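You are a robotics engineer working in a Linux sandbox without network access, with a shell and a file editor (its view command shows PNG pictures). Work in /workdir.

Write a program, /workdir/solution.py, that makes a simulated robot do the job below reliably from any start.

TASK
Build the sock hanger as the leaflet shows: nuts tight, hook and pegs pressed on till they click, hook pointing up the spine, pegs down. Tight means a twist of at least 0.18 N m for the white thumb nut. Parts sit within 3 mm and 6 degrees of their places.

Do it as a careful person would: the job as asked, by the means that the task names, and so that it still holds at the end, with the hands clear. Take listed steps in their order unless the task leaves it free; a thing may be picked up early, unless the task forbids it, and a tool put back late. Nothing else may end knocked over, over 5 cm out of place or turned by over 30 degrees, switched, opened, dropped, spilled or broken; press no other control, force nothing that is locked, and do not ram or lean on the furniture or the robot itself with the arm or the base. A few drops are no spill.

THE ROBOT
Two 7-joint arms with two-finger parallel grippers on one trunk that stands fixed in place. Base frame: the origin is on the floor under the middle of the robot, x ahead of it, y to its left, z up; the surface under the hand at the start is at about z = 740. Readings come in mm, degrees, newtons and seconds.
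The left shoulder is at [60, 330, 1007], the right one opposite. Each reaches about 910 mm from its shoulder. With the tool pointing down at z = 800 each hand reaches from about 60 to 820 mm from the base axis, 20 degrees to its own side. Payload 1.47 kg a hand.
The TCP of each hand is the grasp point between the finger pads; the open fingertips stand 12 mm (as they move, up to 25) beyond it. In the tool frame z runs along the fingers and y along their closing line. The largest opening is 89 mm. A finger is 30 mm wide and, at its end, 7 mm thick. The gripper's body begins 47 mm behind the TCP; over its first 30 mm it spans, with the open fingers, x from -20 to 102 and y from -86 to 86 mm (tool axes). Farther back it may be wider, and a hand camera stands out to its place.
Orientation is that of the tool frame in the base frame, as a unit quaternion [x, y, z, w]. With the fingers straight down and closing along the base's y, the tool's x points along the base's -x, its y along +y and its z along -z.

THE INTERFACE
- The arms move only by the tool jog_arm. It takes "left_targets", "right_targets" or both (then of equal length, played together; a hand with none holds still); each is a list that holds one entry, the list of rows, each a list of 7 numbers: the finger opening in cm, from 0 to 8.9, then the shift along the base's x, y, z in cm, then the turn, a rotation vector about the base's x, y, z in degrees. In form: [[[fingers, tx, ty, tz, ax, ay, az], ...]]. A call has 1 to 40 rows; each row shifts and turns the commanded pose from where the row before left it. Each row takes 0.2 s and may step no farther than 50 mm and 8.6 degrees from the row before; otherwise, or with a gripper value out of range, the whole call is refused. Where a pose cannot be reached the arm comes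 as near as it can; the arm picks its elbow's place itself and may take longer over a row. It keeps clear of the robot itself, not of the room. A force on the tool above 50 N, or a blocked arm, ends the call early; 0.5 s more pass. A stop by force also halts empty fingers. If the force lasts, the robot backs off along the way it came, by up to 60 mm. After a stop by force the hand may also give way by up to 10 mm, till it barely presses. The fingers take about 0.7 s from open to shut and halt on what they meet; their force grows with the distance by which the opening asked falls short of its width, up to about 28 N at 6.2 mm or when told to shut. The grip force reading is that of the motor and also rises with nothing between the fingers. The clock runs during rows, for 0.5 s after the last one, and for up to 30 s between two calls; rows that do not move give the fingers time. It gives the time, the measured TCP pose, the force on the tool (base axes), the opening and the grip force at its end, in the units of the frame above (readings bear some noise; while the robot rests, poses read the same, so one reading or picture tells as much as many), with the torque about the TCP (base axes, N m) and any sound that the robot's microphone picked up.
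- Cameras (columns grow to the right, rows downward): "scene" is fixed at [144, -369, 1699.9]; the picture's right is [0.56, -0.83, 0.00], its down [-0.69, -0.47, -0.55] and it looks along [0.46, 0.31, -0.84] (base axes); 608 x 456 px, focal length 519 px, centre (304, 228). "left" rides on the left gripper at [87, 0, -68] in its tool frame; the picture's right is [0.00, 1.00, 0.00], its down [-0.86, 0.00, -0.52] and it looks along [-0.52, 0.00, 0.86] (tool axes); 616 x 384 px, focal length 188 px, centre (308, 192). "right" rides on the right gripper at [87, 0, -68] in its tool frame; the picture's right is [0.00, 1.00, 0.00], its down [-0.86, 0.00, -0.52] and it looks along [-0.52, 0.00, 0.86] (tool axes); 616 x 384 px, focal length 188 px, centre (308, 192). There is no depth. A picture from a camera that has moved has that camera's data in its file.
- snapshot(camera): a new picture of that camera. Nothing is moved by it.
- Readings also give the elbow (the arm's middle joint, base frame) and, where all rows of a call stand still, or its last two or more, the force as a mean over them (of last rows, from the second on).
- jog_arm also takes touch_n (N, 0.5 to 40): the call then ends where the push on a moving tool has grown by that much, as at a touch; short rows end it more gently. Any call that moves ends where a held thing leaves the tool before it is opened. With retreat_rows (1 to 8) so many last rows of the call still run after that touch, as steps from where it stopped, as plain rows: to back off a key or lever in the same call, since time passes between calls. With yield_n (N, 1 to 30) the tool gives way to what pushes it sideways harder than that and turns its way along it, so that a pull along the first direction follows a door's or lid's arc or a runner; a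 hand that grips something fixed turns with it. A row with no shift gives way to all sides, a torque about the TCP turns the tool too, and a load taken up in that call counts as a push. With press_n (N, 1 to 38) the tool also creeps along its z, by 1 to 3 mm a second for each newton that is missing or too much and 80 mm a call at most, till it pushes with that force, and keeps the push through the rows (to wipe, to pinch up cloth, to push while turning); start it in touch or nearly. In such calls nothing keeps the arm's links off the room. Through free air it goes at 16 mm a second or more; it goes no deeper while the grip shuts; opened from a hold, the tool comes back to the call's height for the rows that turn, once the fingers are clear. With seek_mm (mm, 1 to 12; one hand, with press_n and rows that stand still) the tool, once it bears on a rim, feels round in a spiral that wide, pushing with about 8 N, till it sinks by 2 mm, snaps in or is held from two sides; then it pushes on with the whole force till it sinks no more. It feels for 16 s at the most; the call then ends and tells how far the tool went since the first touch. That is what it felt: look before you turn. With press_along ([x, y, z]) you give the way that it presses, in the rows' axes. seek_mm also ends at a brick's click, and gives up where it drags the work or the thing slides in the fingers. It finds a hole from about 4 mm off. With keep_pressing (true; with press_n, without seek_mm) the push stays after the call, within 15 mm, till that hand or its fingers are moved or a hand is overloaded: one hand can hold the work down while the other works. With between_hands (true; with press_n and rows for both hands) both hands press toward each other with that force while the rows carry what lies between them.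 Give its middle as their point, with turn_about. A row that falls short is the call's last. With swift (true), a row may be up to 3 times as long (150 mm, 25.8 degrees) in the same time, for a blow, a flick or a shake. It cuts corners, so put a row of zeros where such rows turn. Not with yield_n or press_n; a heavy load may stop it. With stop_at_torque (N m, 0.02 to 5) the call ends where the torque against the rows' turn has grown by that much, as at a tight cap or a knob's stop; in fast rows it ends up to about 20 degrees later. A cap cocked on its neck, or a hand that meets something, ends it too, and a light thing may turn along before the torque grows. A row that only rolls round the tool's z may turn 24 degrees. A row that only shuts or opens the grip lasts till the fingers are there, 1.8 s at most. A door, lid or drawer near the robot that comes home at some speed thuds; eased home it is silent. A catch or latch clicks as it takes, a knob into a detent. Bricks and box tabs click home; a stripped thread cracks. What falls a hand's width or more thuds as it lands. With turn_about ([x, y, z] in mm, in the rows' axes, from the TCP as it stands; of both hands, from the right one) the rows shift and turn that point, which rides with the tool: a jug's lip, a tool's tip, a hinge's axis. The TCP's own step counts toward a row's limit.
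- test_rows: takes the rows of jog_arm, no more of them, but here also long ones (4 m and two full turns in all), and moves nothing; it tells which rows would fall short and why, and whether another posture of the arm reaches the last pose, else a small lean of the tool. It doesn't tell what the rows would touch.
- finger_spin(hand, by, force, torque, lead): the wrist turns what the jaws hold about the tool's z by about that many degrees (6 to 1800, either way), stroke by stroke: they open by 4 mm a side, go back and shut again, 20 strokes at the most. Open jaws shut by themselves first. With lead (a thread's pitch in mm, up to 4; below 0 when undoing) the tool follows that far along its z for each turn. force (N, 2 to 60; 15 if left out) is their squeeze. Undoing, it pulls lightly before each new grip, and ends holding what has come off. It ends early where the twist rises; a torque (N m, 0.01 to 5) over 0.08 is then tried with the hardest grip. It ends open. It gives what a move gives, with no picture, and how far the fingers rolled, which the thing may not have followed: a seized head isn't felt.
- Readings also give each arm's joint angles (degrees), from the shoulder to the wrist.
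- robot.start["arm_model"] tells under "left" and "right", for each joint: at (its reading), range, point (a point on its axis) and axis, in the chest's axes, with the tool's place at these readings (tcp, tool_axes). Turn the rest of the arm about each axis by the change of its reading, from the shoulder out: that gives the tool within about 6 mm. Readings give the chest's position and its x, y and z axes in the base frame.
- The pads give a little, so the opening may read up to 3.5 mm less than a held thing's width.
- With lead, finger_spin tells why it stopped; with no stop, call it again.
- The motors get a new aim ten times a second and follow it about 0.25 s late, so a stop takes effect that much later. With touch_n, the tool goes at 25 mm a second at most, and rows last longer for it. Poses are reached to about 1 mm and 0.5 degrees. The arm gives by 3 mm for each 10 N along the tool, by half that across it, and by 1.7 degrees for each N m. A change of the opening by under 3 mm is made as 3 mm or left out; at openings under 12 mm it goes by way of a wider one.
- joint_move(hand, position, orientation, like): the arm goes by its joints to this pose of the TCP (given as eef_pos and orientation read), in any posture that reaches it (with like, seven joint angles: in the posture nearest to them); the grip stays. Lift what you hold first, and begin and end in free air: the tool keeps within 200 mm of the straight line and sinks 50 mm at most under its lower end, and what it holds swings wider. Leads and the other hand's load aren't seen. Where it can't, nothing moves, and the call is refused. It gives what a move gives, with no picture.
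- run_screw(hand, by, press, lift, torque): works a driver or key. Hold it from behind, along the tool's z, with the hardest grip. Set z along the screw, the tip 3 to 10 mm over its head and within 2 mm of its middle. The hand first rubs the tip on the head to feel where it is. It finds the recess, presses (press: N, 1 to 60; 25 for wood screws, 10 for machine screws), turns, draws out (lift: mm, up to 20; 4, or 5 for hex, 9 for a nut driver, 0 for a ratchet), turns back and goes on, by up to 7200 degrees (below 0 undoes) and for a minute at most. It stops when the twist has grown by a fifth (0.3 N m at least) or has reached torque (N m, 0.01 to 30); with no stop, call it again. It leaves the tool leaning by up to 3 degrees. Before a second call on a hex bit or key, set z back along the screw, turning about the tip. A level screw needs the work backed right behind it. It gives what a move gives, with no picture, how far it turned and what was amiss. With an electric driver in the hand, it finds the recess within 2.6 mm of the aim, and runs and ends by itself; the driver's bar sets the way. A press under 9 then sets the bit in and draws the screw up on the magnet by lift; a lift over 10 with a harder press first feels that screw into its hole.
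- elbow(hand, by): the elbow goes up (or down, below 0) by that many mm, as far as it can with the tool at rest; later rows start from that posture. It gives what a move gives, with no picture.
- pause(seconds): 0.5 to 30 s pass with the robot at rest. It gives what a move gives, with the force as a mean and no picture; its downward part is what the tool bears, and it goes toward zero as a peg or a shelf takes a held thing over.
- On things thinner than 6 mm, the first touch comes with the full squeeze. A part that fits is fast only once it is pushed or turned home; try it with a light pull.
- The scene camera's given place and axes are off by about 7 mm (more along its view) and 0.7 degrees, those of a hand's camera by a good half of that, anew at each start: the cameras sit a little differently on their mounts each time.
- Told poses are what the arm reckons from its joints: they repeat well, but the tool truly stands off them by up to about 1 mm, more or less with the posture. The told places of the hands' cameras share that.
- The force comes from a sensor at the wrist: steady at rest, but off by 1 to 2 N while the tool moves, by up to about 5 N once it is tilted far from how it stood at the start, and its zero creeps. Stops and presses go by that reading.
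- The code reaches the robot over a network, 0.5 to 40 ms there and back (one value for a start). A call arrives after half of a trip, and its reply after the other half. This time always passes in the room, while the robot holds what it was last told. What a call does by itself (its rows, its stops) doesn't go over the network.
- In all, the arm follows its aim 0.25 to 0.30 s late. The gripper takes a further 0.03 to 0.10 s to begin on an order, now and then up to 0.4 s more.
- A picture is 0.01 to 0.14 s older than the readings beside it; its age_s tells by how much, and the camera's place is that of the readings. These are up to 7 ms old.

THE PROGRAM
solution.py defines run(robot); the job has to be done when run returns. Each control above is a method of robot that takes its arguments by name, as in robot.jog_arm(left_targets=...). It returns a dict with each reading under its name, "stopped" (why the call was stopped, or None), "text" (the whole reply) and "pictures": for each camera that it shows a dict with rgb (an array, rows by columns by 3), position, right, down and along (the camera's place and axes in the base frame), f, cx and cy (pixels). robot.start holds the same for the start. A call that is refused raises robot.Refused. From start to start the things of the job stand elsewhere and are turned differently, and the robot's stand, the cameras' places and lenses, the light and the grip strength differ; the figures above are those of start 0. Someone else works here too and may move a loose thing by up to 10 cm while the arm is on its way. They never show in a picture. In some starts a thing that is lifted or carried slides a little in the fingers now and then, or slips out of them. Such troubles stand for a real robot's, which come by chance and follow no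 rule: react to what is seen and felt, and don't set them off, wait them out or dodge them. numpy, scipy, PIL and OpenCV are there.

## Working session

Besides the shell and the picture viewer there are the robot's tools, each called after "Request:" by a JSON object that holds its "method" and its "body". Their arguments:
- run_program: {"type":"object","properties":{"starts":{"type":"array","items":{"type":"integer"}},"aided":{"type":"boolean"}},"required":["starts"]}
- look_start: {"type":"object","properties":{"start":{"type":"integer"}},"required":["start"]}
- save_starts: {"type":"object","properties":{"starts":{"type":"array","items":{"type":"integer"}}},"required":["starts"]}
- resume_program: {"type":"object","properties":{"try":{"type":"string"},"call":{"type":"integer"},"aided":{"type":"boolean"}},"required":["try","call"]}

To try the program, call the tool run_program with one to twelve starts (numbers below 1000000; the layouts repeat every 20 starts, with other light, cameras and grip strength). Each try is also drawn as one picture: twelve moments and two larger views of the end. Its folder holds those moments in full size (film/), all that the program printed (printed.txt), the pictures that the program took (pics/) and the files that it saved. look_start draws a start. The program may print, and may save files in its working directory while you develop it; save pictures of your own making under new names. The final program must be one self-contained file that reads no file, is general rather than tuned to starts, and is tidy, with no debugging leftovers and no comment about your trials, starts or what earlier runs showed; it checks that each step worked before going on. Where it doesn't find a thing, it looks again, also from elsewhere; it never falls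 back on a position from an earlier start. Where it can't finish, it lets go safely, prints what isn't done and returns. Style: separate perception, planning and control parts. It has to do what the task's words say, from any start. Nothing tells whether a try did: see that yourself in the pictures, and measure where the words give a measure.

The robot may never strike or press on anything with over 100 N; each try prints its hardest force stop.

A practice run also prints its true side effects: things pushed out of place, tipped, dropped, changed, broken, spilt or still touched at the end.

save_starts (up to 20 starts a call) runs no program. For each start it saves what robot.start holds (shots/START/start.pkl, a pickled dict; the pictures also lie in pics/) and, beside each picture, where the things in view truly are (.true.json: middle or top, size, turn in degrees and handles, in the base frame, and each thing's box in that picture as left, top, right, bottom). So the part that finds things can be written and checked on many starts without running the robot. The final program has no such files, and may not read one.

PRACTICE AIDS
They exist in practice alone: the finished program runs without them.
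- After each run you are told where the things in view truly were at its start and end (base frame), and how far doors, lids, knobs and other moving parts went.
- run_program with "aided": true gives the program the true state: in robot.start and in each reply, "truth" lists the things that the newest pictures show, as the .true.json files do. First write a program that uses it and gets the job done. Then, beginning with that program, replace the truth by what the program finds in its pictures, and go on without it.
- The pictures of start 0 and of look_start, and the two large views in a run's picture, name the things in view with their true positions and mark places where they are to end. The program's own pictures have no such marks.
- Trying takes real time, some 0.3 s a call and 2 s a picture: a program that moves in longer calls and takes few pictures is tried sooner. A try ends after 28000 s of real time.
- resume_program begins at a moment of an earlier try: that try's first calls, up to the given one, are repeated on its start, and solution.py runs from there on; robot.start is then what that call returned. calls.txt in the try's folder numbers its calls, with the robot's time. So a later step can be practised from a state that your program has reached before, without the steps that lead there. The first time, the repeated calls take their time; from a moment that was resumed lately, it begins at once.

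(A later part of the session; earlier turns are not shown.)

View /workdir/runs/038_start118/film.png

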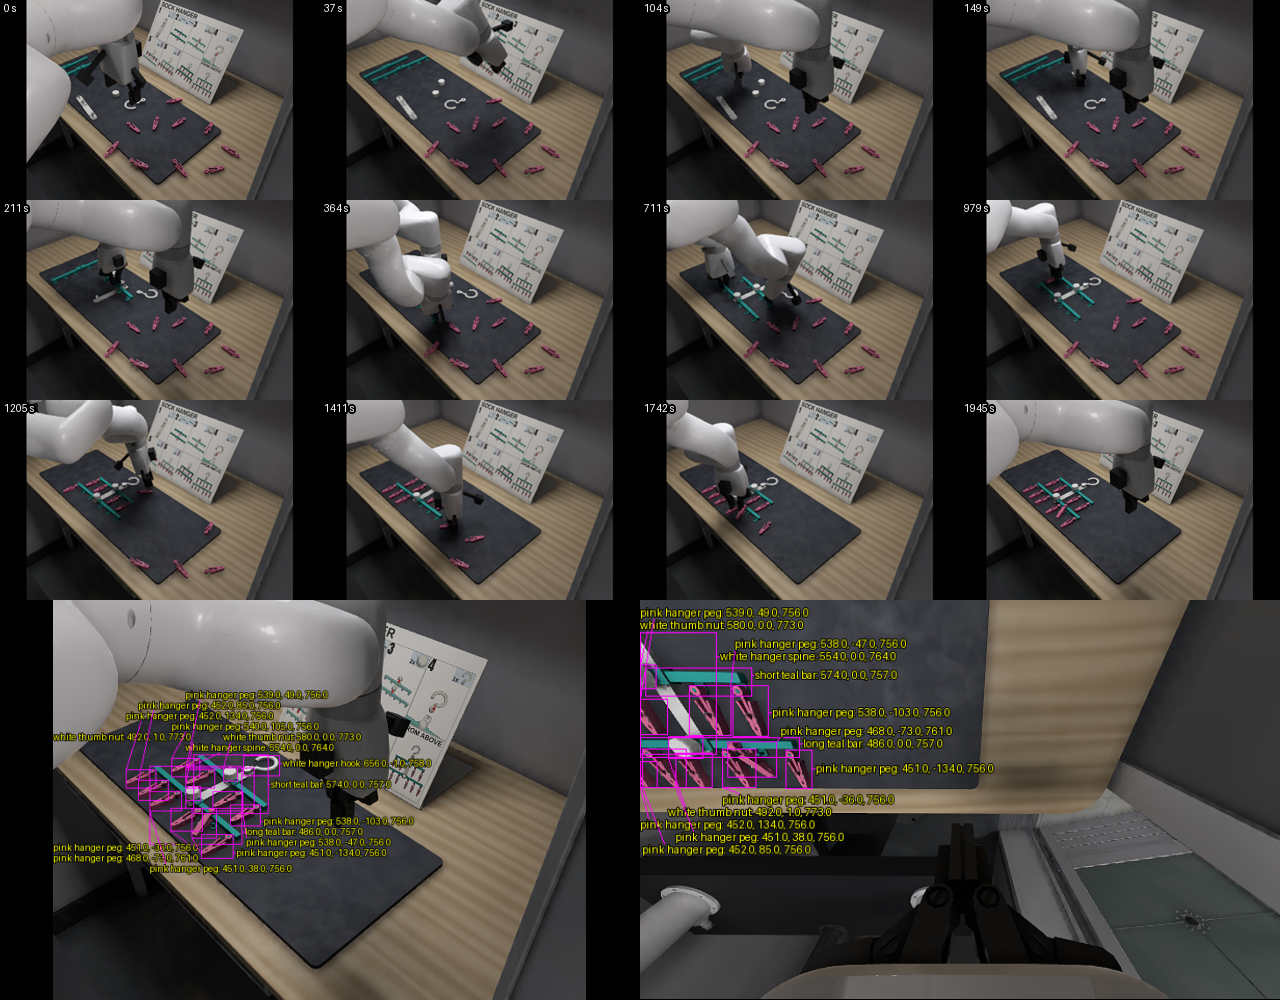

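View /workdir/runs/038_start119/film.png

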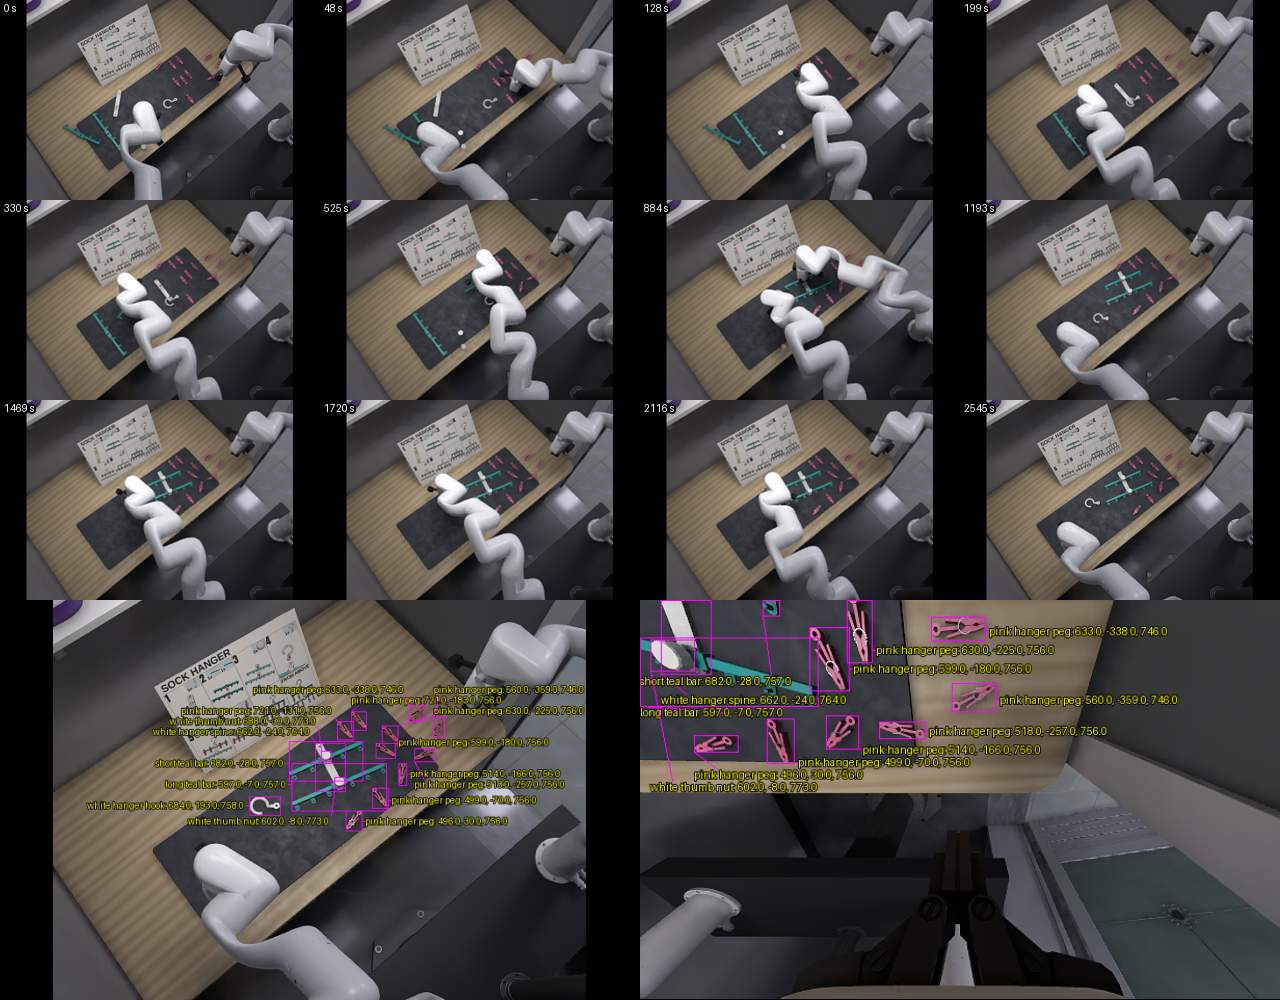

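```bash
cd /workdir && wc -l src/*.py && cat src/60_job.py
```

```text
   100 src/00_head.py
   139 src/10_robot.py
   228 src/20_parts.py
   708 src/30_perception.py
   477 src/40_planning.py
   245 src/50_control.py
   401 src/60_job.py
  2298 total


# ======================================================================================================
# The job
# ======================================================================================================

TRIES_PER_STEP, MOVES_PER_SEAT = 10, 12
SQUARE_ENOUGH = 2.0     # mm, at the end of a bar
SLACK = 60.0            # a nut that is turned back by so many degrees frees its bar


class Builder:
    def __init__(self, robot):
        self.link = Link(robot)
        self.hands = {name: Hand(self.link, name) for name in SIDE}
        self.active = self.hands['right']
        self.scene = self.site = None
        self.done = set()               # the seats whose parts are fast
        self.failed_holds, self.failed_eyes = [], []
        self.cramped = set()            # pairs of a hand and a kind of part for which it found no room
        self.is_upset = False

    # ---- Getting about and looking

    def steer(self, hand, goal):
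        if self.scene is None:
            return hand.move(goal)
        held = hand.hold.held if hand.hold else None
        hand.move(*route(self.scene, hand.name, hand.stance, goal, max(hand.width, hand.opening), held))

    def ease(self, hand):
        """Brings an arm that has drifted out of its easy posture back into it; a great change is made high up."""
        is_upright = abs(hand.stance.pitch) < 35
        angle, sway = hand.drift()
        with suppress(Refusal):
            if angle > 22 and (sway > 30 or not is_upright):
                hand.lift_elbow()
                angle, sway = hand.drift()
            if angle < (22 if is_upright else 80):
                return
            if sway < 30:
                hand.rise(sway + 10)
                return hand.swing_to(hand.stance)
            with suppress(Setback):
                self.steer(hand, CLEARING[hand.name])
            hand.swing_to(CLEARING[hand.name])

    def travel(self, hand, goal, opening=None):
        if opening is not None:
            hand.opening = opening
        self.ease(hand)
        if SIDE[hand.name] * (goal.position[1] - hand.pose[1, 3]) > 440:    # in one go, the elbow would drift to a wall
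            self.steer(hand, CLEARING[hand.name])
            self.ease(hand)
        self.steer(hand, goal)

    def park(self, hand):
        stance = parking_stance(self.scene, hand.name)
        if not hand.is_at(stance, within=20, askew=10):
            self.travel(hand, stance, opening=0)

    def go(self, name, goal, opening=None):
        """Brings one hand to the goal, once the other is out of its way."""
        for hand in self.hands.values():
            if hand.name != name:
                self.park(hand)
        self.active = self.hands[name]
        self.travel(self.active, goal, opening)
        return self.active

    def look(self, hand):
        picture = hand.picture()
        self.scene.update(picture, hand.load)
        return picture

    def aim_at(self, spot, merit_of=lambda eye: 0.0):
        """Brings a camera close to the spot, but not to a place that its hand has failed to reach."""
        def merit_by_now(eye):
            return merit_of(eye) - 3 * sum(np.linalg.norm(eye - failed) < 50 for failed in self.failed_eyes)

        name, stance = viewpoint(self.scene, spot, self.active.name, merit_by_now)
        self.failed_eyes.append(apply(stance.pose, CAMERA[:3, 3]))
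        hand = self.go(name, stance, opening=0)
        self.failed_eyes.pop()
        return hand

    def look_at(self, spot):
        return self.look(self.aim_at(spot))

    def survey(self):
        return [(name, self.go(name, stance, opening=0).picture()) for name in SIDE for stance in survey_stances(name)]

    def search_for(self, kind):
        """Looks the table over, from above and then from close by, until another loose part of that kind shows."""
        known = self.scene.loose_ones(kind)
        names = sorted(SIDE, key=lambda name: name != self.active.name)
        views = [partial(self.go, name, stance, opening=0) for name in names for stance in survey_stances(name)]
        for take_view in views + [partial(self.aim_at, spot) for spot in search_spots(self.scene)]:
            with suppress(Setback):
                self.look(take_view())
            if any(part not in known for part in self.scene.loose_ones(kind)):
                return
        raise Setback('the part is nowhere to be seen')

    # ---- Getting to know the bench

    def map_out(self, pictures, board_z):
        self.scene = Scene(Bench(pictures, board_z))
        for picture in pictures:
            self.scene.update(picture)

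    def probe_board(self, name):
        stance = probing_stance(self.scene, name)
        hand = self.go(name, stance.raised(25), opening=0)
        height = hand.feel_toward(stance.raised(-25), force=3)
        hand.rise(HEADROOM)
        if height < 2:
            raise Setback('the board is not where it shows')
        return self.scene.bench.board_z - 25 + height

    def calibrate_camera(self, name):
        targets = [part for part in self.scene.loose if part.kind != 'nut' and self.scene.bench.bears_level(part)]
        for tour in calibration_tours(self.scene, name, targets)[:5]:
            pictures = [self.go(name, stance, opening=0).picture() for stance in tour]
            if (mount := calibrate(pictures, targets)) is not None:
                self.hands[name].mount = mount
                return pictures
        raise Setback(f'the {name} camera finds nothing to be checked against')

    def prepare(self):
        """Maps the bench, feels the height of the board, and finds how the cameras sit."""
        self.scene = None
        for hand in self.hands.values():
            hand.mount, hand.opening = np.zeros(6), 0
            hand.move(*way_in(hand.name, hand.stance))
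        overview = self.survey()
        pictures = [picture for _, picture in overview]
        self.map_out(pictures, TABLE_Z + BOARD_THICKNESS)
        board_z = self.probe_board('right')
        self.map_out(pictures, board_z)
        close_ups = self.calibrate_camera('right') + self.calibrate_camera('left')
        for name, picture in overview:
            picture.pose = picture.told @ twisted(self.hands[name].mount)
        self.map_out(pictures, board_z)
        for picture in close_ups:
            self.scene.update(picture)
        self.site = choose_site(self.scene)

    # ---- Taking and laying down

    def bias(self, hold):
        """Holds like one that failed cost more; the one that the hand is already over costs less."""
        def is_like(name, stance, within):
            return (name == hold.hand and gap(stance.position, hold.stance.position) < within
                    and abs(wrapped(stance.facing - hold.stance.facing)) < 20
                    and abs(stance.pitch - hold.stance.pitch) < 8)
        return (4 * sum(is_like(failed.hand, failed.stance, 8) for failed in self.failed_holds)
                + 8 * (not hold.fits and (hold.hand, hold.held.kind) in self.cramped)
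                + 0.4 * (hold.hand != self.active.name) - 0.6 * is_like(self.active.name, self.active.stance, 15))

    def examine(self, part, picture):
        """Finds out exactly how the part lies, beginning with a close picture of it."""
        if part.examined:
            fit([part], [picture], LYING, NARROW_SEARCH)
        elif not self.scene.lies_flat(part, picture):
            pictures = [picture] + [self.aim_at(part.middle, merit_of).picture() for merit_of in side_views(part)]
            if not self.scene.find_attitude(part, pictures):
                self.scene.loose.remove(part)

    def take(self, part, pose):
        """Picks the part up and returns the hand; None if a closer look calls for a new plan."""
        seen_from = None
        for _ in range(5):
            hold = best_hold(self.scene, part, pose, self.bias)
            if hold is None and part.examined:
                return None
            if hold and seen_from and self.active.is_at(hold.stance.raised(HEADROOM), within=20, askew=25):
                break
            if hold:
                picture = self.look(self.go(hold.hand, hold.stance.raised(HEADROOM), hold.opening))
            else:
                picture = self.look_at(part.middle)
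            stance = self.active.stance
            if part in self.scene.loose:
                self.examine(part, picture)
            if part not in self.scene.loose:
                return None
            seen_from = hold and self.active.is_at(stance, within=2)
        else:
            raise Setback('the part looks different from each side')
        self.failed_holds.append(hold)
        part.examined = False
        try:
            self.active.grasp(hold, lift=0 if is_on_stud(part, pose) else HEADROOM)
        finally:
            if self.active.hold:
                self.scene.loose.remove(part)
        self.failed_holds.pop()
        return self.active

    def lay_down(self, hand, goal):
        """Lays the held part on free ground, handy for taking it on to `goal`; failing that, back where it was."""
        place = partial(resting_place, self.scene, hand.load, hand.hold)
        stance = place(finished_hanger(self.scene, self.site), goal)
        if stance is None:
            self.cramped.add((hand.name, hand.load.kind))
            stance = place([], goal) or hand.hold.stance
        self.go(hand.name, stance.raised(HEADROOM))
        hand.set_down(stance)
        part = hand.load
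        hand.let_go()
        hand.rise(HEADROOM)
        self.scene.loose.append(self.scene.come_to_rest(part))

    # ---- Building

    def line_up(self, hand, seat):
        """The stance that seats the held part, from a picture that shows both it and the seat."""
        goal = stance_for(hand.hold.held, seat_pose(self.scene, seat, self.site), hand.name)
        for _ in range(4):
            self.go(hand.name, goal.raised(FITS[seat.kind].entry + 14))
            picture = hand.picture()
            held = hand.hold.held if seat.kind == 'nut' else refit_held(hand.hold.held, hand.pose, picture)
            if held is None or tilt_of(hand.pose @ held.pose) > 5:
                raise Setback('the part has shifted in the fingers')
            hand.hold = hand.hold._replace(held=held)
            self.scene.update(picture, hand.load)
            pose = self.scene.locate_seat(seat, picture.behind(hand.load.bodies))
            if pose is None or in_the_way(self.scene, seat.kind, pose, margin=3):
                raise Setback('the seat is not to be seen or not free')
            before, goal = goal, stance_for(held, pose, hand.name)
            if gap(before.position, goal.position) < 6:
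                return goal
        raise Setback('the seat does not stay put')

    def put_in(self, hand, seat):
        """Puts the held part in its seat and lets go."""
        clicks, pose = self.link.clicks, seat_pose(self.scene, seat, self.site)
        if seat.parent is None:
            goal = stance_for(hand.hold.held, pose, hand.name)
            self.go(hand.name, goal.raised(HEADROOM)).set_down(goal)
        elif is_on_stud(hand.load, pose):
            hand.straighten(pose)
        elif not any(hand.slip_on(self.line_up(hand, seat), FITS[seat.kind]) for _ in range(2)):
            raise Setback('the part does not go on')
        self.scene.build_in(seat, level(*hand.load.pose[:2, 3], self.scene.bench.board_z, yaw_of(hand.load.pose)))
        hand.let_go()
        hand.rise(24)
        if self.link.clicks > clicks and seat.kind in PRESSES:
            self.done.add(seat.name)

    def check(self, seat, picture):
        """The seat's pose, if one of two looks shows its part lying right in it; else the part counts as loose."""
        for is_second in (False, True):
            if is_second:
                picture = self.look_at(self.scene.built[seat.name].middle)
            if (place := self.scene.locate_seat(seat, picture)) is not None:
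                distance, angle = self.scene.misfit(seat.kind, place, picture)
                if distance < 3 and angle < 4.5:
                    return place
        if place is None:
            raise Setback('the seat is not to be seen')
        self.done.discard(seat.name)
        self.scene.take_out(seat)
        raise Setback('the part does not lie right in its seat')

    @contextmanager
    def hanger_held_down(self, bar, nut_pose):
        """While one hand pins that bar, gives the other one, which waits over the nut."""
        name, holder_name, stance = two_handed_roles(self.scene, bar, nut_pose)
        hand, holder = self.go(name, spinning_stance(nut_pose, name).raised(HEADROOM)), self.hands[holder_name]
        self.travel(holder, stance.raised(HEADROOM), opening=0)
        holder.hold_down(stance)
        yield hand
        holder.rise(HEADROOM)
        self.park(holder)

    def reach_round(self, hand, seat, stance_of, opening):
        """Brings the open fingers down round what is in the seat, as a picture from just above shows it."""
        hand.opening = opening
        self.steer(hand, stance_of(seat_pose(self.scene, seat, self.site), hand.name).raised(HEADROOM))
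        picture = hand.picture().behind(next(other.bodies for other in self.hands.values() if other is not hand))
        self.scene.follow_assembly(picture)
        if (pose := self.scene.locate_seat(seat, picture)) is None:
            raise Setback('the hanger is not to be seen')
        hand.reach_down(stance_of(pose, hand.name))
        return hand

    def measure_swing(self, bar):
        """How far that bar is out of square, by a look along the spine or else a closer one; None if neither tells."""
        swing = self.scene.swing_of(bar, self.look(self.go(*overseeing_stance(self.scene), opening=60)))
        if swing is None:
            swing = self.scene.swing_of(bar, self.look_at(self.scene.built[f'{bar} bar'].middle))
        return swing

    def tighten(self, seat, picture):
        """Spins a nut tight, and does it over if its bar, which swings on the stud meanwhile, ends out of square.

        The other bar is the one pinned: a bar that bears the twist is clamped askew.
        """
        bar, other_bar = sorted(STUD_Y, key=lambda bar: STUD_Y[bar] != seat.place[1, 3])
        nut_pose, swing = self.check(seat, picture), 0.0
        for _ in range(4):
            with self.hanger_held_down(other_bar, nut_pose) as hand:
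                if swing:
                    self.reach_round(hand, seat, spinning_stance, opening=42).nip(0, turn=SLACK)
                    beam = beam_seat(self.scene, bar, hand.name)
                    self.reach_round(hand, beam, partial(squaring_stance, beam, swing), opening=28).nip(BEAM_WIDTH + 1)
                is_tight = self.reach_round(hand, seat, spinning_stance, opening=42).screw_down()
            if not is_tight:
                raise Setback('the nut does not come tight')
            if (swing := self.measure_swing(bar)) is None:
                break
            if abs(np.radians(swing)) * BAR_HALF_LENGTH[bar] < SQUARE_ENOUGH:
                return
            nut_pose = seat_pose(self.scene, seat, self.site)
        print(f'The {bar} bar may be a little out of square.')

    def press_on(self, seat, picture):
        """Presses a hook or peg till it clicks; one that won't counts as loose, to be examined and put on anew."""
        for _ in range(2):
            part = Part(seat.kind, self.check(seat, picture))
            name, stance, opening = pressing_stance(self.scene, part, (self.active.name, *SIDE))
            if self.go(name, stance.raised(14), opening).click_home(stance):
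                return
            picture = self.look_at(part.middle)
        self.scene.take_out(seat)
        raise Setback('the part does not click')

    def fill(self, seat):
        for _ in range(MOVES_PER_SEAT):
            part, pose = next_part(self.scene, seat, self.site, self.bias)
            if part is None and self.scene.lacks(seat.kind):
                self.search_for(seat.kind)
            elif part is None:
                for part in self.scene.loose_ones(seat.kind):
                    part.examined = False
                raise Setback('no hand can get hold of the part')
            elif hand := self.take(part, pose):
                if hand.hold.fits or is_on_stud(hand.load, pose):
                    return self.put_in(hand, seat)
                self.lay_down(hand, part.middle if pose is None else pose[:3, 3])
        raise Setback('no part gets to the seat')

    def build(self, seat):
        if seat.name in self.scene.built:
            picture = self.look_at(self.scene.built[seat.name].middle)
        else:
            self.fill(seat)
            picture = self.look(self.active)
        if seat.kind == 'nut':
            self.tighten(seat, picture)
        elif seat.kind in PRESSES and seat.name not in self.done:
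            self.press_on(seat, picture)
        elif seat.parent:
            self.check(seat, picture)
        self.done.add(seat.name)

    def recover(self):
        """Brings the hands up, lays down what they hold, and looks at what has happened."""
        for hand in self.hands.values():
            if not hand.has_its_load:
                hand.hold = None
            if hand.pose[2, 3] < self.scene.bench.board_z + HEADROOM + 20:
                hand.rise(HEADROOM)
        hand = self.active
        if hand.hold:
            self.lay_down(hand, hand.load.middle)
        self.look(hand)

    def withdraw(self):
        for hand in self.hands.values():
            self.park(hand)

    def attempt(self, what, step):
        for _ in range(TRIES_PER_STEP):
            try:
                if self.is_upset:
                    self.recover()
                self.is_upset = False
                step()
                return True
            except Setback as setback:
                self.is_upset = self.site is not None
                print(f'{what}: {setback}')
        return False

    def run(self):
        if self.attempt('bench', self.prepare):
            for seat in LEAFLET:
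                if not self.attempt(seat.name, partial(self.build, seat)) and seat.kind != 'peg':
                    break
        if not self.attempt('hands', self.withdraw):
            with suppress(Setback):
                self.active.put_down_here()
        undone = [seat.name for seat in LEAFLET if seat.name not in self.done]
        print('Not done: ' + ', '.join(undone) if undone else 'The sock hanger is built.')


def run(robot):
    Builder(robot).run()
```

```bash
cd /workdir && cat src/40_planning.py
```

```text
# ======================================================================================================
# Planning
# ======================================================================================================

HEADROOM = 46.0         # hands and what they carry travel this far above the board
ELBOW_ROOM = 20.0       # parts lie this far apart, so that a finger fits between them
RELAY_COST = 6.0        # of laying a part down and taking it anew
X, Y, Z = np.eye(3)

# A grip: the point between the pads, their closing line, the part's width there, how far the tips reach below.
# Each kind's first grip is the one that it is built in with; the others serve to move it or to turn it over.
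Grip = namedtuple('Grip', 'point across width below')
Hold = namedtuple('Hold', 'hand grip stance opening width held cost fits', defaults=[False])
Release = namedtuple('Release', 'cost pitch tilt')


def bar_grips(kind):
    between_tabs = np.mean(PIN_X[kind][:2])
    return [Grip((0, 0, 11), Y, 18, 3), Grip((0, 0, 7), Z, 14, 5),
            *(Grip((side * between_tabs, 0, 7), Y, 12, 4) for side in (-1, 1)),
            *(Grip((side * PIN_X[kind][0], -16, 1.2), X, 12, 5) for side in (-1, 1))]


GRIPS = {
    'spine': [Grip((0, -18, 3), X, 22, 2.2), *(Grip((0, y, 5), X, 22, 3.5) for y in STUD_Y.values()),
              Grip((0, STUD_Y['short'], 20), Y, 8, 6)],
    'short': bar_grips('short'),
    'long': bar_grips('long'),
    'nut': [*(Grip((0, 0, 10), direction(angle), 27, 5) for angle in range(0, 180, 15)), Grip((0, 0, 9), Z, 18, 6)],
    'hook': [Grip((0, 0, 11), X, 18, 5), Grip((0, 47.7, 5), X, 55.3, 3.5)],
    'peg': [Grip((0, -13, 5.5), X, 19, 4), Grip((0, -26, 6), Y, 64.3, 6), Grip((0, -44, 5.5), X, 12, 4),
            Grip((0, -30, 5.5), Z, 11.2, 6)],
}
# The tool's pitch, and where across the pads the part is held: when the tool leans, at their lower corner.
LEANS = ((0, 0), (0, -9), (0, 9), (15, -8), (-15, 8), (30, -10), (-30, 10), (42, -10))
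CLEARING = {hand: Stance(np.array([470.0, 190.0 * side, TABLE_Z + 300]), 0.0, 0.0) for hand, side in SIDE.items()}


def cheapest(candidates, surcharge):
    """Of (cost, choice) pairs the choice that costs least with its surcharge; None if all of those are endless."""
    least, best = np.inf, None
    for cost, choice in sorted(candidates, key=lambda candidate: candidate[0]):
        if cost >= least:
            break
        if (total := cost + surcharge(choice)) < least:
            least, best = total, choice
    return best


def hand_points(stance, opening, held=None):
    """Points on the gripper and on what it holds, the latter given in the tool frame."""
    points = gripper_skin(round(opening))
    return apply(stance.pose, np.vstack([points, held.cloud[::5], held.hull]) if held else points)


def clearance(stance, opening, points):
    """The least distance of the points from the gripper."""
    if not len(points):
        return np.inf
    local, boxes = apply(inverse(stance.pose), points)[:, None], gripper_boxes(opening)
    return np.linalg.norm(np.maximum(np.maximum(boxes[:, 0] - local, local - boxes[:, 1]), 0), axis=2).min()


def clouds_near(scene, spot, but):
    near = [part.cloud for part in scene.parts if part is not but and gap(part.middle, spot) < part.shape.radius + 130]
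    return np.vstack(near + [np.zeros((0, 3))])


def effort(scene, hand, stance):
    """Like the arm's strain, but also one where the forearm is about to touch a wall."""
    return max(strain(hand, stance), (48 - scene.bench.room_for_arm(stance)) / 38)


def hardship(scene, hand, stance, opening, held=None):
    """What it costs the hand to work in that stance; endless if it can't."""
    worst = effort(scene, hand, stance)
    if worst < 1 and strain(hand, stance.raised(HEADROOM)) < 1.4:
        if scene.bench.room(hand_points(stance, opening, held)) > 10:
            return 1.5 * worst
    return np.inf


def is_feasible(scene, hand, stance, opening):
    return hardship(scene, hand, stance, opening) < np.inf


def holds(scene, part, grips, leans, skews=(0,)):
    """All ways for either hand to take the part, clear of everything else; fingers that close askew swing it round."""
    found, others = [], clouds_near(scene, part.middle, but=part)
    for grip, swing, (pitch, aside), skew in product(grips, (90, -90), leans, skews):
        across, point = part.pose[:3, :3] @ grip.across, apply(part.pose, grip.point)
        if abs(across[2]) > 0.6:
            continue
        sin, cos = np.sin(np.radians(pitch)), np.cos(np.radians(pitch))
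        opening = min(grip.width + 13 + 6 * abs(across[2]) + 0.6 * abs(skew), 88)
        tip = max(fingertip(grip.width), fingertip(opening))
        depth = (grip.below - FINGER_HALF_WIDTH * abs(sin) - aside * sin) / cos
        stance = Stance.placing((aside, 0, tip - depth), point, wrapped(bearing(across) + skew + swing), pitch)
        skin = np.vstack([hand_points(stance, width) for width in (opening, grip.width)])
        stance = stance.raised(max(0, (scene.bench.ground_z(skin, margin=3) + 0.6 - skin[:, 2]).max()))
        hardships = {hand: cost for hand in SIDE if (cost := hardship(scene, hand, stance, opening)) < np.inf}
        if not hardships:
            continue

        local = apply(inverse(stance.pose), part.cloud)
        bite = local[(np.abs(local[:, 0]) < FINGER_HALF_WIDTH) & (np.abs(local[:, 1]) < opening / 2)
                     & (local[:, 2] < fingertip(grip.width) - 1.5), 1]
        room = min(clearance(stance, opening, others), clearance(stance, grip.width, others),
                   clearance(stance, opening, part.cloud) + 2)
        if not len(bite) or np.ptp(bite) < grip.width * np.hypot(*across[:2]) - 2.2 or room < 2.5:
            continue

        levelling = Rotation.align_vectors([direction(bearing(across) + skew)], [across])[0].as_matrix()
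        held = part.at(inverse(stance.pose) @ pose_of(point, levelling) @ shifted(*-point) @ part.pose)
        width = max(grip.width, np.ptp(bite) * (abs(across[2]) < 0.1))
        cost = (abs(pitch) / 15 + abs(aside) / 18 + 3 * abs(across[2]) + max(0, 6 - room) / 2
                + gap(point, apply(part.pose, part.shape.weight_at)) / 40 + 0.7 * (grip.width != grips[0].width)
                + abs(skew) * grip.width / 300)
        found += [Hold(hand, grip, stance, opening, width, held, cost + extra + max(0, -SIDE[hand] * point[1]) / 150)
                  for hand, extra in hardships.items()]
    return found


def seat_pose(scene, seat, site):
    """Where the seat's part is to end; `site` stands in for the spine until that is in place."""
    if seat.parent is None:
        return site
    if seat.parent in scene.built:
        return scene.built[seat.parent].pose @ seat.place
    return seat_pose(scene, next(other for other in LEAFLET if other.name == seat.parent), site) @ seat.place


def stance_for(held, pose, hand):
    """The upright stance that brings the held part to the pose; a nut may have any yaw."""
    facing = heading(hand, pose[:3, 3]) if held.kind == 'nut' else Stance.near(pose @ inverse(held.pose)).facing
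    return Stance.placing(held.pose[:3, 3], pose[:3, 3], facing)


def is_on_stud(part, pose):
    """Whether a bar hangs askew on the stud of that seat; lifted off, it would jam and take the spine along."""
    if pose is None or part.kind not in PIN_X:
        return False
    off = inverse(pose) @ part.pose
    return np.hypot(*off[:2, 3]) < 5 and off[2, 3] < FITS[part.kind].entry and max(tilt_of(off), abs(yaw_of(off))) < 25


def fitting_holds(scene, part, pose):
    """The holds with which the part can go straight to that pose."""
    if tilt_of(part.pose) > 3:
        return []
    found = holds(scene, part, GRIPS[part.kind][:-1 if part.kind == 'nut' else 1], LEANS[:1])
    if part.kind in ('peg', 'hook'):        # the camera has to stand out on the far side of the hanger
        found = [hold for hold in found if hold.held.pose[0, 1] > 0]
    extras = [hardship(scene, hold.hand, stance_for(hold.held, pose, hold.hand), hold.opening, hold.held)
              for hold in found]
    return [hold._replace(cost=hold.cost + extra, fits=True) for hold, extra in zip(found, extras) if extra < np.inf]


def release(hold):
    """The pitch at which to let go of the held part so that it ends most nearly face up."""
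    up, options = hold.held.pose[:3, 2], []
    upright = float(np.clip(bearing((-up[2], up[0])), -25, 60))
    is_face_up = tilt_of(hold.stance.pose @ hold.held.pose) < 3
    for pitch in (upright,) if is_face_up else (hold.stance.pitch, upright, -25, 60, 75):
        stance = Stance((0, 0, 0), 0, pitch)
        part = hold.held.at(stance.pose @ hold.held.pose)
        rest = max((part.shape.settled(turned('y', slip) @ part.pose) for slip in (-7, 7)), key=tilt_of)
        drop = max(0, part.hull[:, 2].min() - hand_points(stance, hold.grip.width)[:, 2].min())
        cost = (tilt_of(rest) / 10 + angle_between(rest[2, :3], part.pose[2, :3]) / 12 + drop / 3
                + abs(pitch - hold.stance.pitch) / 200 + 6 * (pitch > 60))
        options.append(Release(cost, pitch, tilt_of(rest)))
    return min(options)


def moving_holds(scene, part):
    """The holds with which the part can be laid elsewhere; those that turn it face up cost least."""
    grips = GRIPS[part.kind]
    return [hold._replace(cost=hold.cost + release(hold).cost + hold.grip.width / 100)
            for hold in holds(scene, part, grips, LEANS) or holds(scene, part, grips, LEANS, (18, -18, 32, -32))]


def best_hold(scene, part, pose, bias):
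    """The best way to take the part, if it can straight to `pose`; None if there is none. `bias` adds to the costs."""
    found = [] if pose is None else fitting_holds(scene, part, pose)
    if not found or min(hold.cost + bias(hold) for hold in found) > RELAY_COST:
        found += [hold._replace(cost=hold.cost + RELAY_COST) for hold in moving_holds(scene, part)]
    return min((hold._replace(cost=hold.cost + bias(hold)) for hold in found), key=lambda hold: hold.cost, default=None)


def next_part(scene, seat, site, bias):
    """The part to take next for that seat, if any, and the pose that it is to reach: None if it is only in the way."""
    pose = seat_pose(scene, seat, site)
    blocking = in_the_way(scene, seat.kind, pose)
    if len(blocking) > 1 or (blocking and blocking[0].kind != seat.kind):
        wanted, pose = [part for part in blocking if part.kind != seat.kind] or blocking, None
    else:
        wanted = blocking or scene.loose_ones(seat.kind)
    ranked = [(hold.cost + gap(part.middle, site[:3, 3]) / 100, part) for part in wanted
              if (hold := best_hold(scene, part, pose, bias))]
    if ranked:
        return min(ranked, key=lambda entry: entry[0])[1], pose
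    for part in wanted:
        if not part.examined:
            return part, pose
        for other in in_the_way(scene, part.kind, part.pose):
            if other is not part and best_hold(scene, other, None, bias):
                return other, None
    return None, None


def finished_hanger(scene, site):
    return [Part(seat.kind, seat_pose(scene, seat, site)) for seat in LEAFLET]


def free_ground(scene, reserved):
    """A map of how much room a part laid there would have; the edge of the board leaves none."""
    bench, taken = scene.bench, np.zeros(GRID_SIZE, np.uint8)
    for other in scene.parts + reserved:
        fill(taken, (other.hull[:, :2] - GRID_CORNER) / GRID_CELL, 1)
    cells = grid_points(bench.table_z)
    off_board = outside(bench.board, cells)
    standing = np.min([outside(planes, cells) for planes in bench.leaflets + bench.walls], axis=0)
    on_table = np.minimum(np.minimum(off_board - 5, -outside(bench.table, cells) - 20), standing - 80)
    support = np.where(off_board < 0, ELBOW_ROOM - 6 - off_board, on_table)
    return np.minimum(GRID_CELL * cv2.distanceTransform(1 - taken, cv2.DIST_L2, 5), support)


def resting_place(scene, part, hold, reserved, goal):
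    """The stance in which the hand lays the part down, handy for taking it on to `goal`; None if there is none."""
    bench, room, (_, pitch, tilt) = scene.bench, free_ground(scene, reserved), release(hold)
    spots = grid_points(bench.board_z)[::5, ::5][room[::5, ::5] > 12]
    next_hands = [hand for hand in SIDE if gap(goal, SHOULDER[hand]) < 700] or list(SIDE)
    awkward = np.min([np.abs(np.linalg.norm((spots - SHOULDER[hand])[:, :2], axis=1) - 510)
                      + np.maximum(0, -SIDE[hand] * spots[:, 1]) / 2 for hand in next_hands], axis=0)
    spot_cost = (np.linalg.norm(spots - goal, axis=1) / 300 + np.linalg.norm(spots - part.middle, axis=1) / 600
                 + np.maximum(0, awkward - 140) / 15 + 2 * (outside(bench.board, spots) > 0))
    ranked = []
    for facing in range(-180, 180, 15):
        lying = hold.held.at(Stance((0, 0, 0), facing, pitch).pose @ hold.held.pose)
        outline = np.unique(((lying.cloud - lying.middle)[:, :2] / 6).round(), axis=0) * 6
        cells = ((spots[:, None, :2] + outline - GRID_CORNER) / GRID_CELL).round().astype(int)
        ease = room[cells[..., 1].clip(0, GRID_SIZE[0] - 1), cells[..., 0].clip(0, GRID_SIZE[1] - 1)].min(1)
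        askew = abs(wrapped(bearing(lying.pose[:3, 2 if 40 < tilt < 140 else 1]) - bench.ahead))
        cost = (spot_cost + np.maximum(0, 35 - ease) / 10 + 5 * (ease < ELBOW_ROOM) + max(0, askew - 45) / 25
                + abs(wrapped(facing - hold.stance.facing)) / 360)
        lowest = hand_points(Stance((0, 0, 0), facing, pitch), hold.grip.width, hold.held)[:, 2].min()
        places = (spots - lying.middle) * (1, 1, 0) + UP * (bench.ground_z(spots) - lowest)[:, None]
        ranked += [(cost[i], Stance(places[i], facing, pitch)) for i in np.flatnonzero(ease > 12)]

    def surcharge(stance):
        cost = hardship(scene, hold.hand, stance, hold.opening, hold.held)
        is_free = cost < np.inf and clearance(stance, hold.opening, clouds_near(scene, stance.position, but=part)) > 6
        return 1.5 * cost if is_free else np.inf

    return cheapest(ranked, surcharge)


def in_the_way(scene, kind, pose, margin=ELBOW_ROOM - 3):
    """The loose parts that lie where a part of this kind is to go."""
    place = cKDTree(apply(pose, SHAPES[kind].cloud)[:, :2])
    return [part for part in scene.loose if place.query(part.cloud[:, :2])[0].min() < margin]


def site_cost(scene, site):
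    """How ill a pose of the spine suits the job: all seats have to be on the board and within reach."""
    cost = abs(wrapped(bearing(site[:3, 1]) - scene.bench.ahead)) / 10
    for part in finished_hanger(Scene(scene.bench), site):
        overhang = outside(scene.bench.board, part.hull).max()
        spans = {hand: gap(part.pose[:3, 3], SHOULDER[hand]) + max(0, -SIDE[hand] * part.pose[1, 3] - 150) * 4
                 for hand in SIDE}
        if overhang > 12 or min(spans.values()) > 700:
            return np.inf
        nearby = [other.middle[1] for other in scene.loose_ones(part.kind)] or [0]
        handy = spans['left' if np.median(nearby) > 0 else 'right']
        cost += max(0, overhang + 4) / 20 + min(max(0, handy - 670) / 40, 1)
    return cost


def choose_site(scene):
    """The pose of the spine, hook away from the robot, at which the fewest parts have to be cleared away."""
    bench, order = scene.bench, [seat.kind for seat in LEAFLET]
    plan = [cKDTree(part.cloud[:, :2]) for part in finished_hanger(Scene(bench), np.eye(4))]
    ranked = []
    for x, y in product(range(380, 700, 8), range(-120, 121, 12)):
        site = level(x, y, bench.board_z, bench.ahead - 90)
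        if (cost := site_cost(scene, site)) < np.inf:
            for part in scene.loose:
                local = apply(inverse(site), part.cloud[::6])[:, :2]
                earlier = plan[:order.index(part.kind)] if np.abs(local).min(0).max() < 180 else []
                if any(seat.query(local)[0].min() < ELBOW_ROOM for seat in earlier):
                    cost += 2 if part.kind in PIN_X else 1
            ranked.append((cost + x / 200 + abs(y) / 200, x, y))
    if not ranked:
        raise Setback('the board has no place within reach to build on')
    return level(*min(ranked)[1:], bench.board_z, bench.ahead - 90)


def viewpoint(scene, target, at_hand, merit_of):
    """The hand and stance for a close picture of the target; `merit_of` may favour some places of the camera."""
    ranked = []
    sight_lines = [np.array([right, down, 1]) for right in (0, 0.6, -0.6) for down in (-0.15, -0.55)]
    for hand, swing, pitch, lift in product(SIDE, range(-120, 121, 30), (0, -25, 20, 40), (0, 40, 80)):
        stance = Stance(np.zeros(3), heading(hand, target) + swing, pitch)
        stance = stance.raised(scene.bench.board_z + HEADROOM + lift - hand_points(stance, 0)[:, 2].min())
        camera = stance.pose @ CAMERA
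        for line in sight_lines:
            sight = camera[:3, :3] @ line
            eye = target + sight * (camera[2, 3] - target[2]) / sight[2]
            blur = np.sum((eye - target) ** 2) / (eye - target)[2] / 188
            cost = blur + abs(pitch) / 200 + abs(swing) / 400 + gap(eye, SHOULDER[hand]) / 1000 - merit_of(eye)
            ranked.append((cost + 0.4 * (hand != at_hand), (hand, stance.moved(eye - camera[:3, 3]))))
    best = cheapest(ranked, lambda choice: hardship(scene, *choice, opening=10))
    if best is None:
        raise Setback('no camera gets near enough')
    return best


def side_views(part):
    """Two merits of a camera's place: for looking at the part aslant from one of its long sides, and from the other."""
    middle, length = part.middle, bearing(part.pose[:3, 0 if part.kind in PIN_X else 1])
    return [lambda eye, across=direction(length + side): 3 * min(unit(eye - middle) @ across, 0.7)
            for side in (-90, 90)]


def parking_stance(scene, hand):
    """Out of the other hand's way, and far enough ahead that the elbow doesn't swing back and out to a wall."""
    stances = [Stance(np.array([490.0, y * SIDE[hand], TABLE_Z + 250]), 0.0, 0.0) for y in range(400, 279, -20)]
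    return next((stance for stance in stances if scene and scene.bench.room_for_arm(stance) > 50), stances[-1])


def way_in(hand, start):
    """The way to the parking stance; a hand that starts far out may be behind the end of a wall, and goes round it."""
    parking = parking_stance(None, hand)
    beyond = max(0, SIDE[hand] * (start.position[1] - parking.position[1]))
    back = start.moved(-X * min(beyond / 5, 30))
    inside = back.moved(-Y * SIDE[hand] * beyond)
    return back, inside._replace(facing=heading(hand, inside.position) + wrist_roll(hand, start)), parking


def survey_stances(hand):
    return [Stance.placing(CAMERA[:3, 3], (x, y * SIDE[hand], TABLE_Z + 350), 0.0, pitch)
            for x, y, pitch in ((530, 285, 15), (530, 100, 15), (670, 100, 30), (670, 285, 30))]


def search_spots(scene):
    """Spots all over the table, in an order that is quick to visit."""
    spots = grid_points(scene.bench.board_z)[::55, 20::50]
    spots[1::2] = spots[1::2, ::-1]
    return [spot for spot in spots.reshape(-1, 3) if outside(scene.bench.table, spot) < 0 < scene.bench.room(spot)]


def probing_stance(scene, hand):
    """The shut fingertips on a bare spot of the board."""
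    spots = grid_points(scene.bench.board_z)[::5, ::5].reshape(-1, 3)
    taken = cKDTree(np.vstack([part.cloud for part in scene.parts] + [np.zeros((1, 3))]))
    room = np.minimum(taken.query(spots)[0], -outside(scene.bench.board, spots))
    spot = spots[np.argmax(np.minimum(room, 45) - np.linalg.norm(spots[:, :2] - (520, 100 * SIDE[hand]), axis=1) / 25)]
    return Stance.placing((0, 0, fingertip(0)), spot, heading(hand, spot))


def calibration_tours(scene, hand, targets):
    """Sets of stances that show some of the targets from three sides, the richest first."""
    ranked = []
    for target in targets:
        ahead, above = heading(hand, target.middle), target.middle + UP * 145
        tour = [Stance.placing(CAMERA[:3, 3], above + direction(ahead + swing) * beyond, ahead + swing)
                for swing, beyond in ((-95, 15), (0, 15), (0, 90), (95, 15))]
        if all(is_feasible(scene, hand, stance, 0) for stance in tour):
            company = sum(gap(other.middle, target.middle) < 120 for other in targets)
            ranked.append((gap(target.middle, (500, 100 * SIDE[hand])) / 120 - min(company, 4), tour))
    return [tour for _, tour in sorted(ranked, key=lambda entry: entry[0])]


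def holding_stance(scene, hand, kind, work):
    """The edge of the shut fingertips on the hand's own end of a bar, leaning away from the work; None if too far."""
    bar = scene.built[f'{kind} bar'].pose
    outward = bar[:3, 0] * np.sign(bar[1, 0]) * SIDE[hand]
    spot = bar[:3, 3] + outward * (BAR_HALF_LENGTH[kind] - 6) + UP * BEAM_HEIGHT
    away = bearing(outward + unit(spot - work.position))
    stances = [Stance.placing((FINGER_HALF_WIDTH, 0, fingertip(0)), spot, away + swing, -25.0)
               for swing in (0, 10, -10, 20, -20, 30, -30)]
    return next((stance for stance in stances if is_feasible(scene, hand, stance, 0)), None)


def two_handed_roles(scene, kind, nut_pose):
    """The hand that spins the nut, the one that pins a bar of that kind meanwhile, and the stance of the latter."""
    roles = [(worker, holder, stance) for worker, holder in (('left', 'right'), ('right', 'left'))
             if (stance := holding_stance(scene, holder, kind, spinning_stance(nut_pose, worker)))
             and is_feasible(scene, worker, spinning_stance(nut_pose, worker), 0)]
    if not roles:
        raise Setback('the hands cannot both get at the hanger')
    return min(roles, key=lambda role: gap(nut_pose[:3, 3], SHOULDER[role[0]]) - 60 * (role[0] == 'left'))


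def spinning_stance(place, hand):
    """The fingers round a nut, wherever it is on its thread."""
    return Stance.placing((0, 0, fingertip(28)), apply(place, (0, 0, 10.5)), heading(hand, place[:3, 3]))


def pressing_stance(scene, part, hands):
    """The hand and stance with which a hook or peg is pressed on."""
    point, opening = PRESSES[part.kind]
    stance = Stance.placing((0, 0, fingertip(opening)), apply(part.pose, point), bearing(part.pose[:3, 1]))
    for hand in hands:
        if is_feasible(scene, hand, stance, opening):
            return hand, stance, opening
    raise Setback('no hand can press there')


def overseeing_stance(scene):
    """The hand and stance whose camera looks along the spine and sees the bars from end to end."""
    spine = scene.built['spine'].pose
    stance = Stance.placing(CAMERA[:3, 3], apply(spine, (0, 40, 165)), bearing(spine[:3, 1]))
    return min(SIDE, key=lambda hand: effort(scene, hand, stance) + gap(stance.position, SHOULDER[hand]) / 1000), stance


def beam_seat(scene, kind, hand):
    """The stretch of a bar between its last two pins, on the hand's own side."""
    side = np.sign(scene.built[f'{kind} bar'].pose[1, 0]) * SIDE[hand]
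    return Seat('beam', kind, f'{kind} bar', shifted(x=side * np.mean(PIN_X[kind][-2:])))


def squaring_stance(beam, swing, place, hand):
    """The fingers round that stretch of a bar, where it would lie without its swing."""
    place = place @ inverse(beam.place) @ turned('z', -swing) @ beam.place
    inward = -SIDE[hand] * np.sign(place[1, 0]) * place[:3, 0]
    return Stance.placing((0, 0, fingertip(BEAM_WIDTH)), apply(place, (0, 0, 5)), bearing(inward))


def between(hand, start, goal):
    """Stances along a straight move, rolling the way round that the wrist allows."""
    swing = heading(hand, goal.position) - heading(hand, start.position)
    turn = wrist_roll(hand, goal) - wrist_roll(hand, start) + swing
    count = 2 + int(max(gap(start.position, goal.position) / 30, abs(turn) / 12, abs(goal.pitch - start.pitch) / 12))
    return [Stance(start.position + share * (goal.position - start.position), start.facing + share * turn,
                   start.pitch + share * (goal.pitch - start.pitch)) for share in np.linspace(0, 1, count)]


def detours(first, last):
    """Ways from one stance to another, as the stops in between: straight, or turning upright at a spot nearer by."""
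    yield []
    for back, inward in ((0, 0), (70, 0), (140, 0), (70, 100), (140, 200)):
        ends = [stance.position - (back, np.clip(stance.position[1], -inward, inward), 0) for stance in (last, first)]
        for spot in (*ends, np.mean(ends, axis=0)):
            arrival, departure = first._replace(position=spot), last._replace(position=spot)
            yield [arrival, departure]
            yield [arrival._replace(pitch=0), departure._replace(pitch=0)]


def route(scene, hand, start, goal, opening, held=None):
    """Stances that lead up from the start, over everything, round leaflet and walls, and down to the goal."""
    turn = abs(wrapped(goal.facing - start.facing)) + abs(goal.pitch - start.pitch)
    if gap(start.position, goal.position) < 12 and turn < 10:
        return [goal]
    floor = scene.bench.board_z + HEADROOM

    def lifted(stance):
        return stance.raised(max(0, floor - hand_points(stance, opening, held)[:, 2].min()))

    first, last = lifted(start), lifted(goal)
    bearable = max(0.7, effort(scene, hand, first), effort(scene, hand, last)) + 0.1
    best = None
    for way in detours(first, last):
        stops = [first, *map(lifted, way), last]
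        steps = [step for a, b in zip(stops, stops[1:]) for step in between(hand, a, b)]
        swept = np.vstack([hand_points(step, opening, held) for step in steps])
        room = min(scene.bench.room(swept), 12)
        score = room - 20 * max(0, max(effort(scene, hand, step) for step in steps) - bearable)
        if best is None or score > best[0] + 2:
            best = score, room, [stop.raised(max(0, floor - 8 - swept[:, 2].min())) for stop in stops]
        if best[0] > 9:
            break
    if best[1] < -5:
        raise Setback('there is no free way')
    return best[2] + [goal]
```

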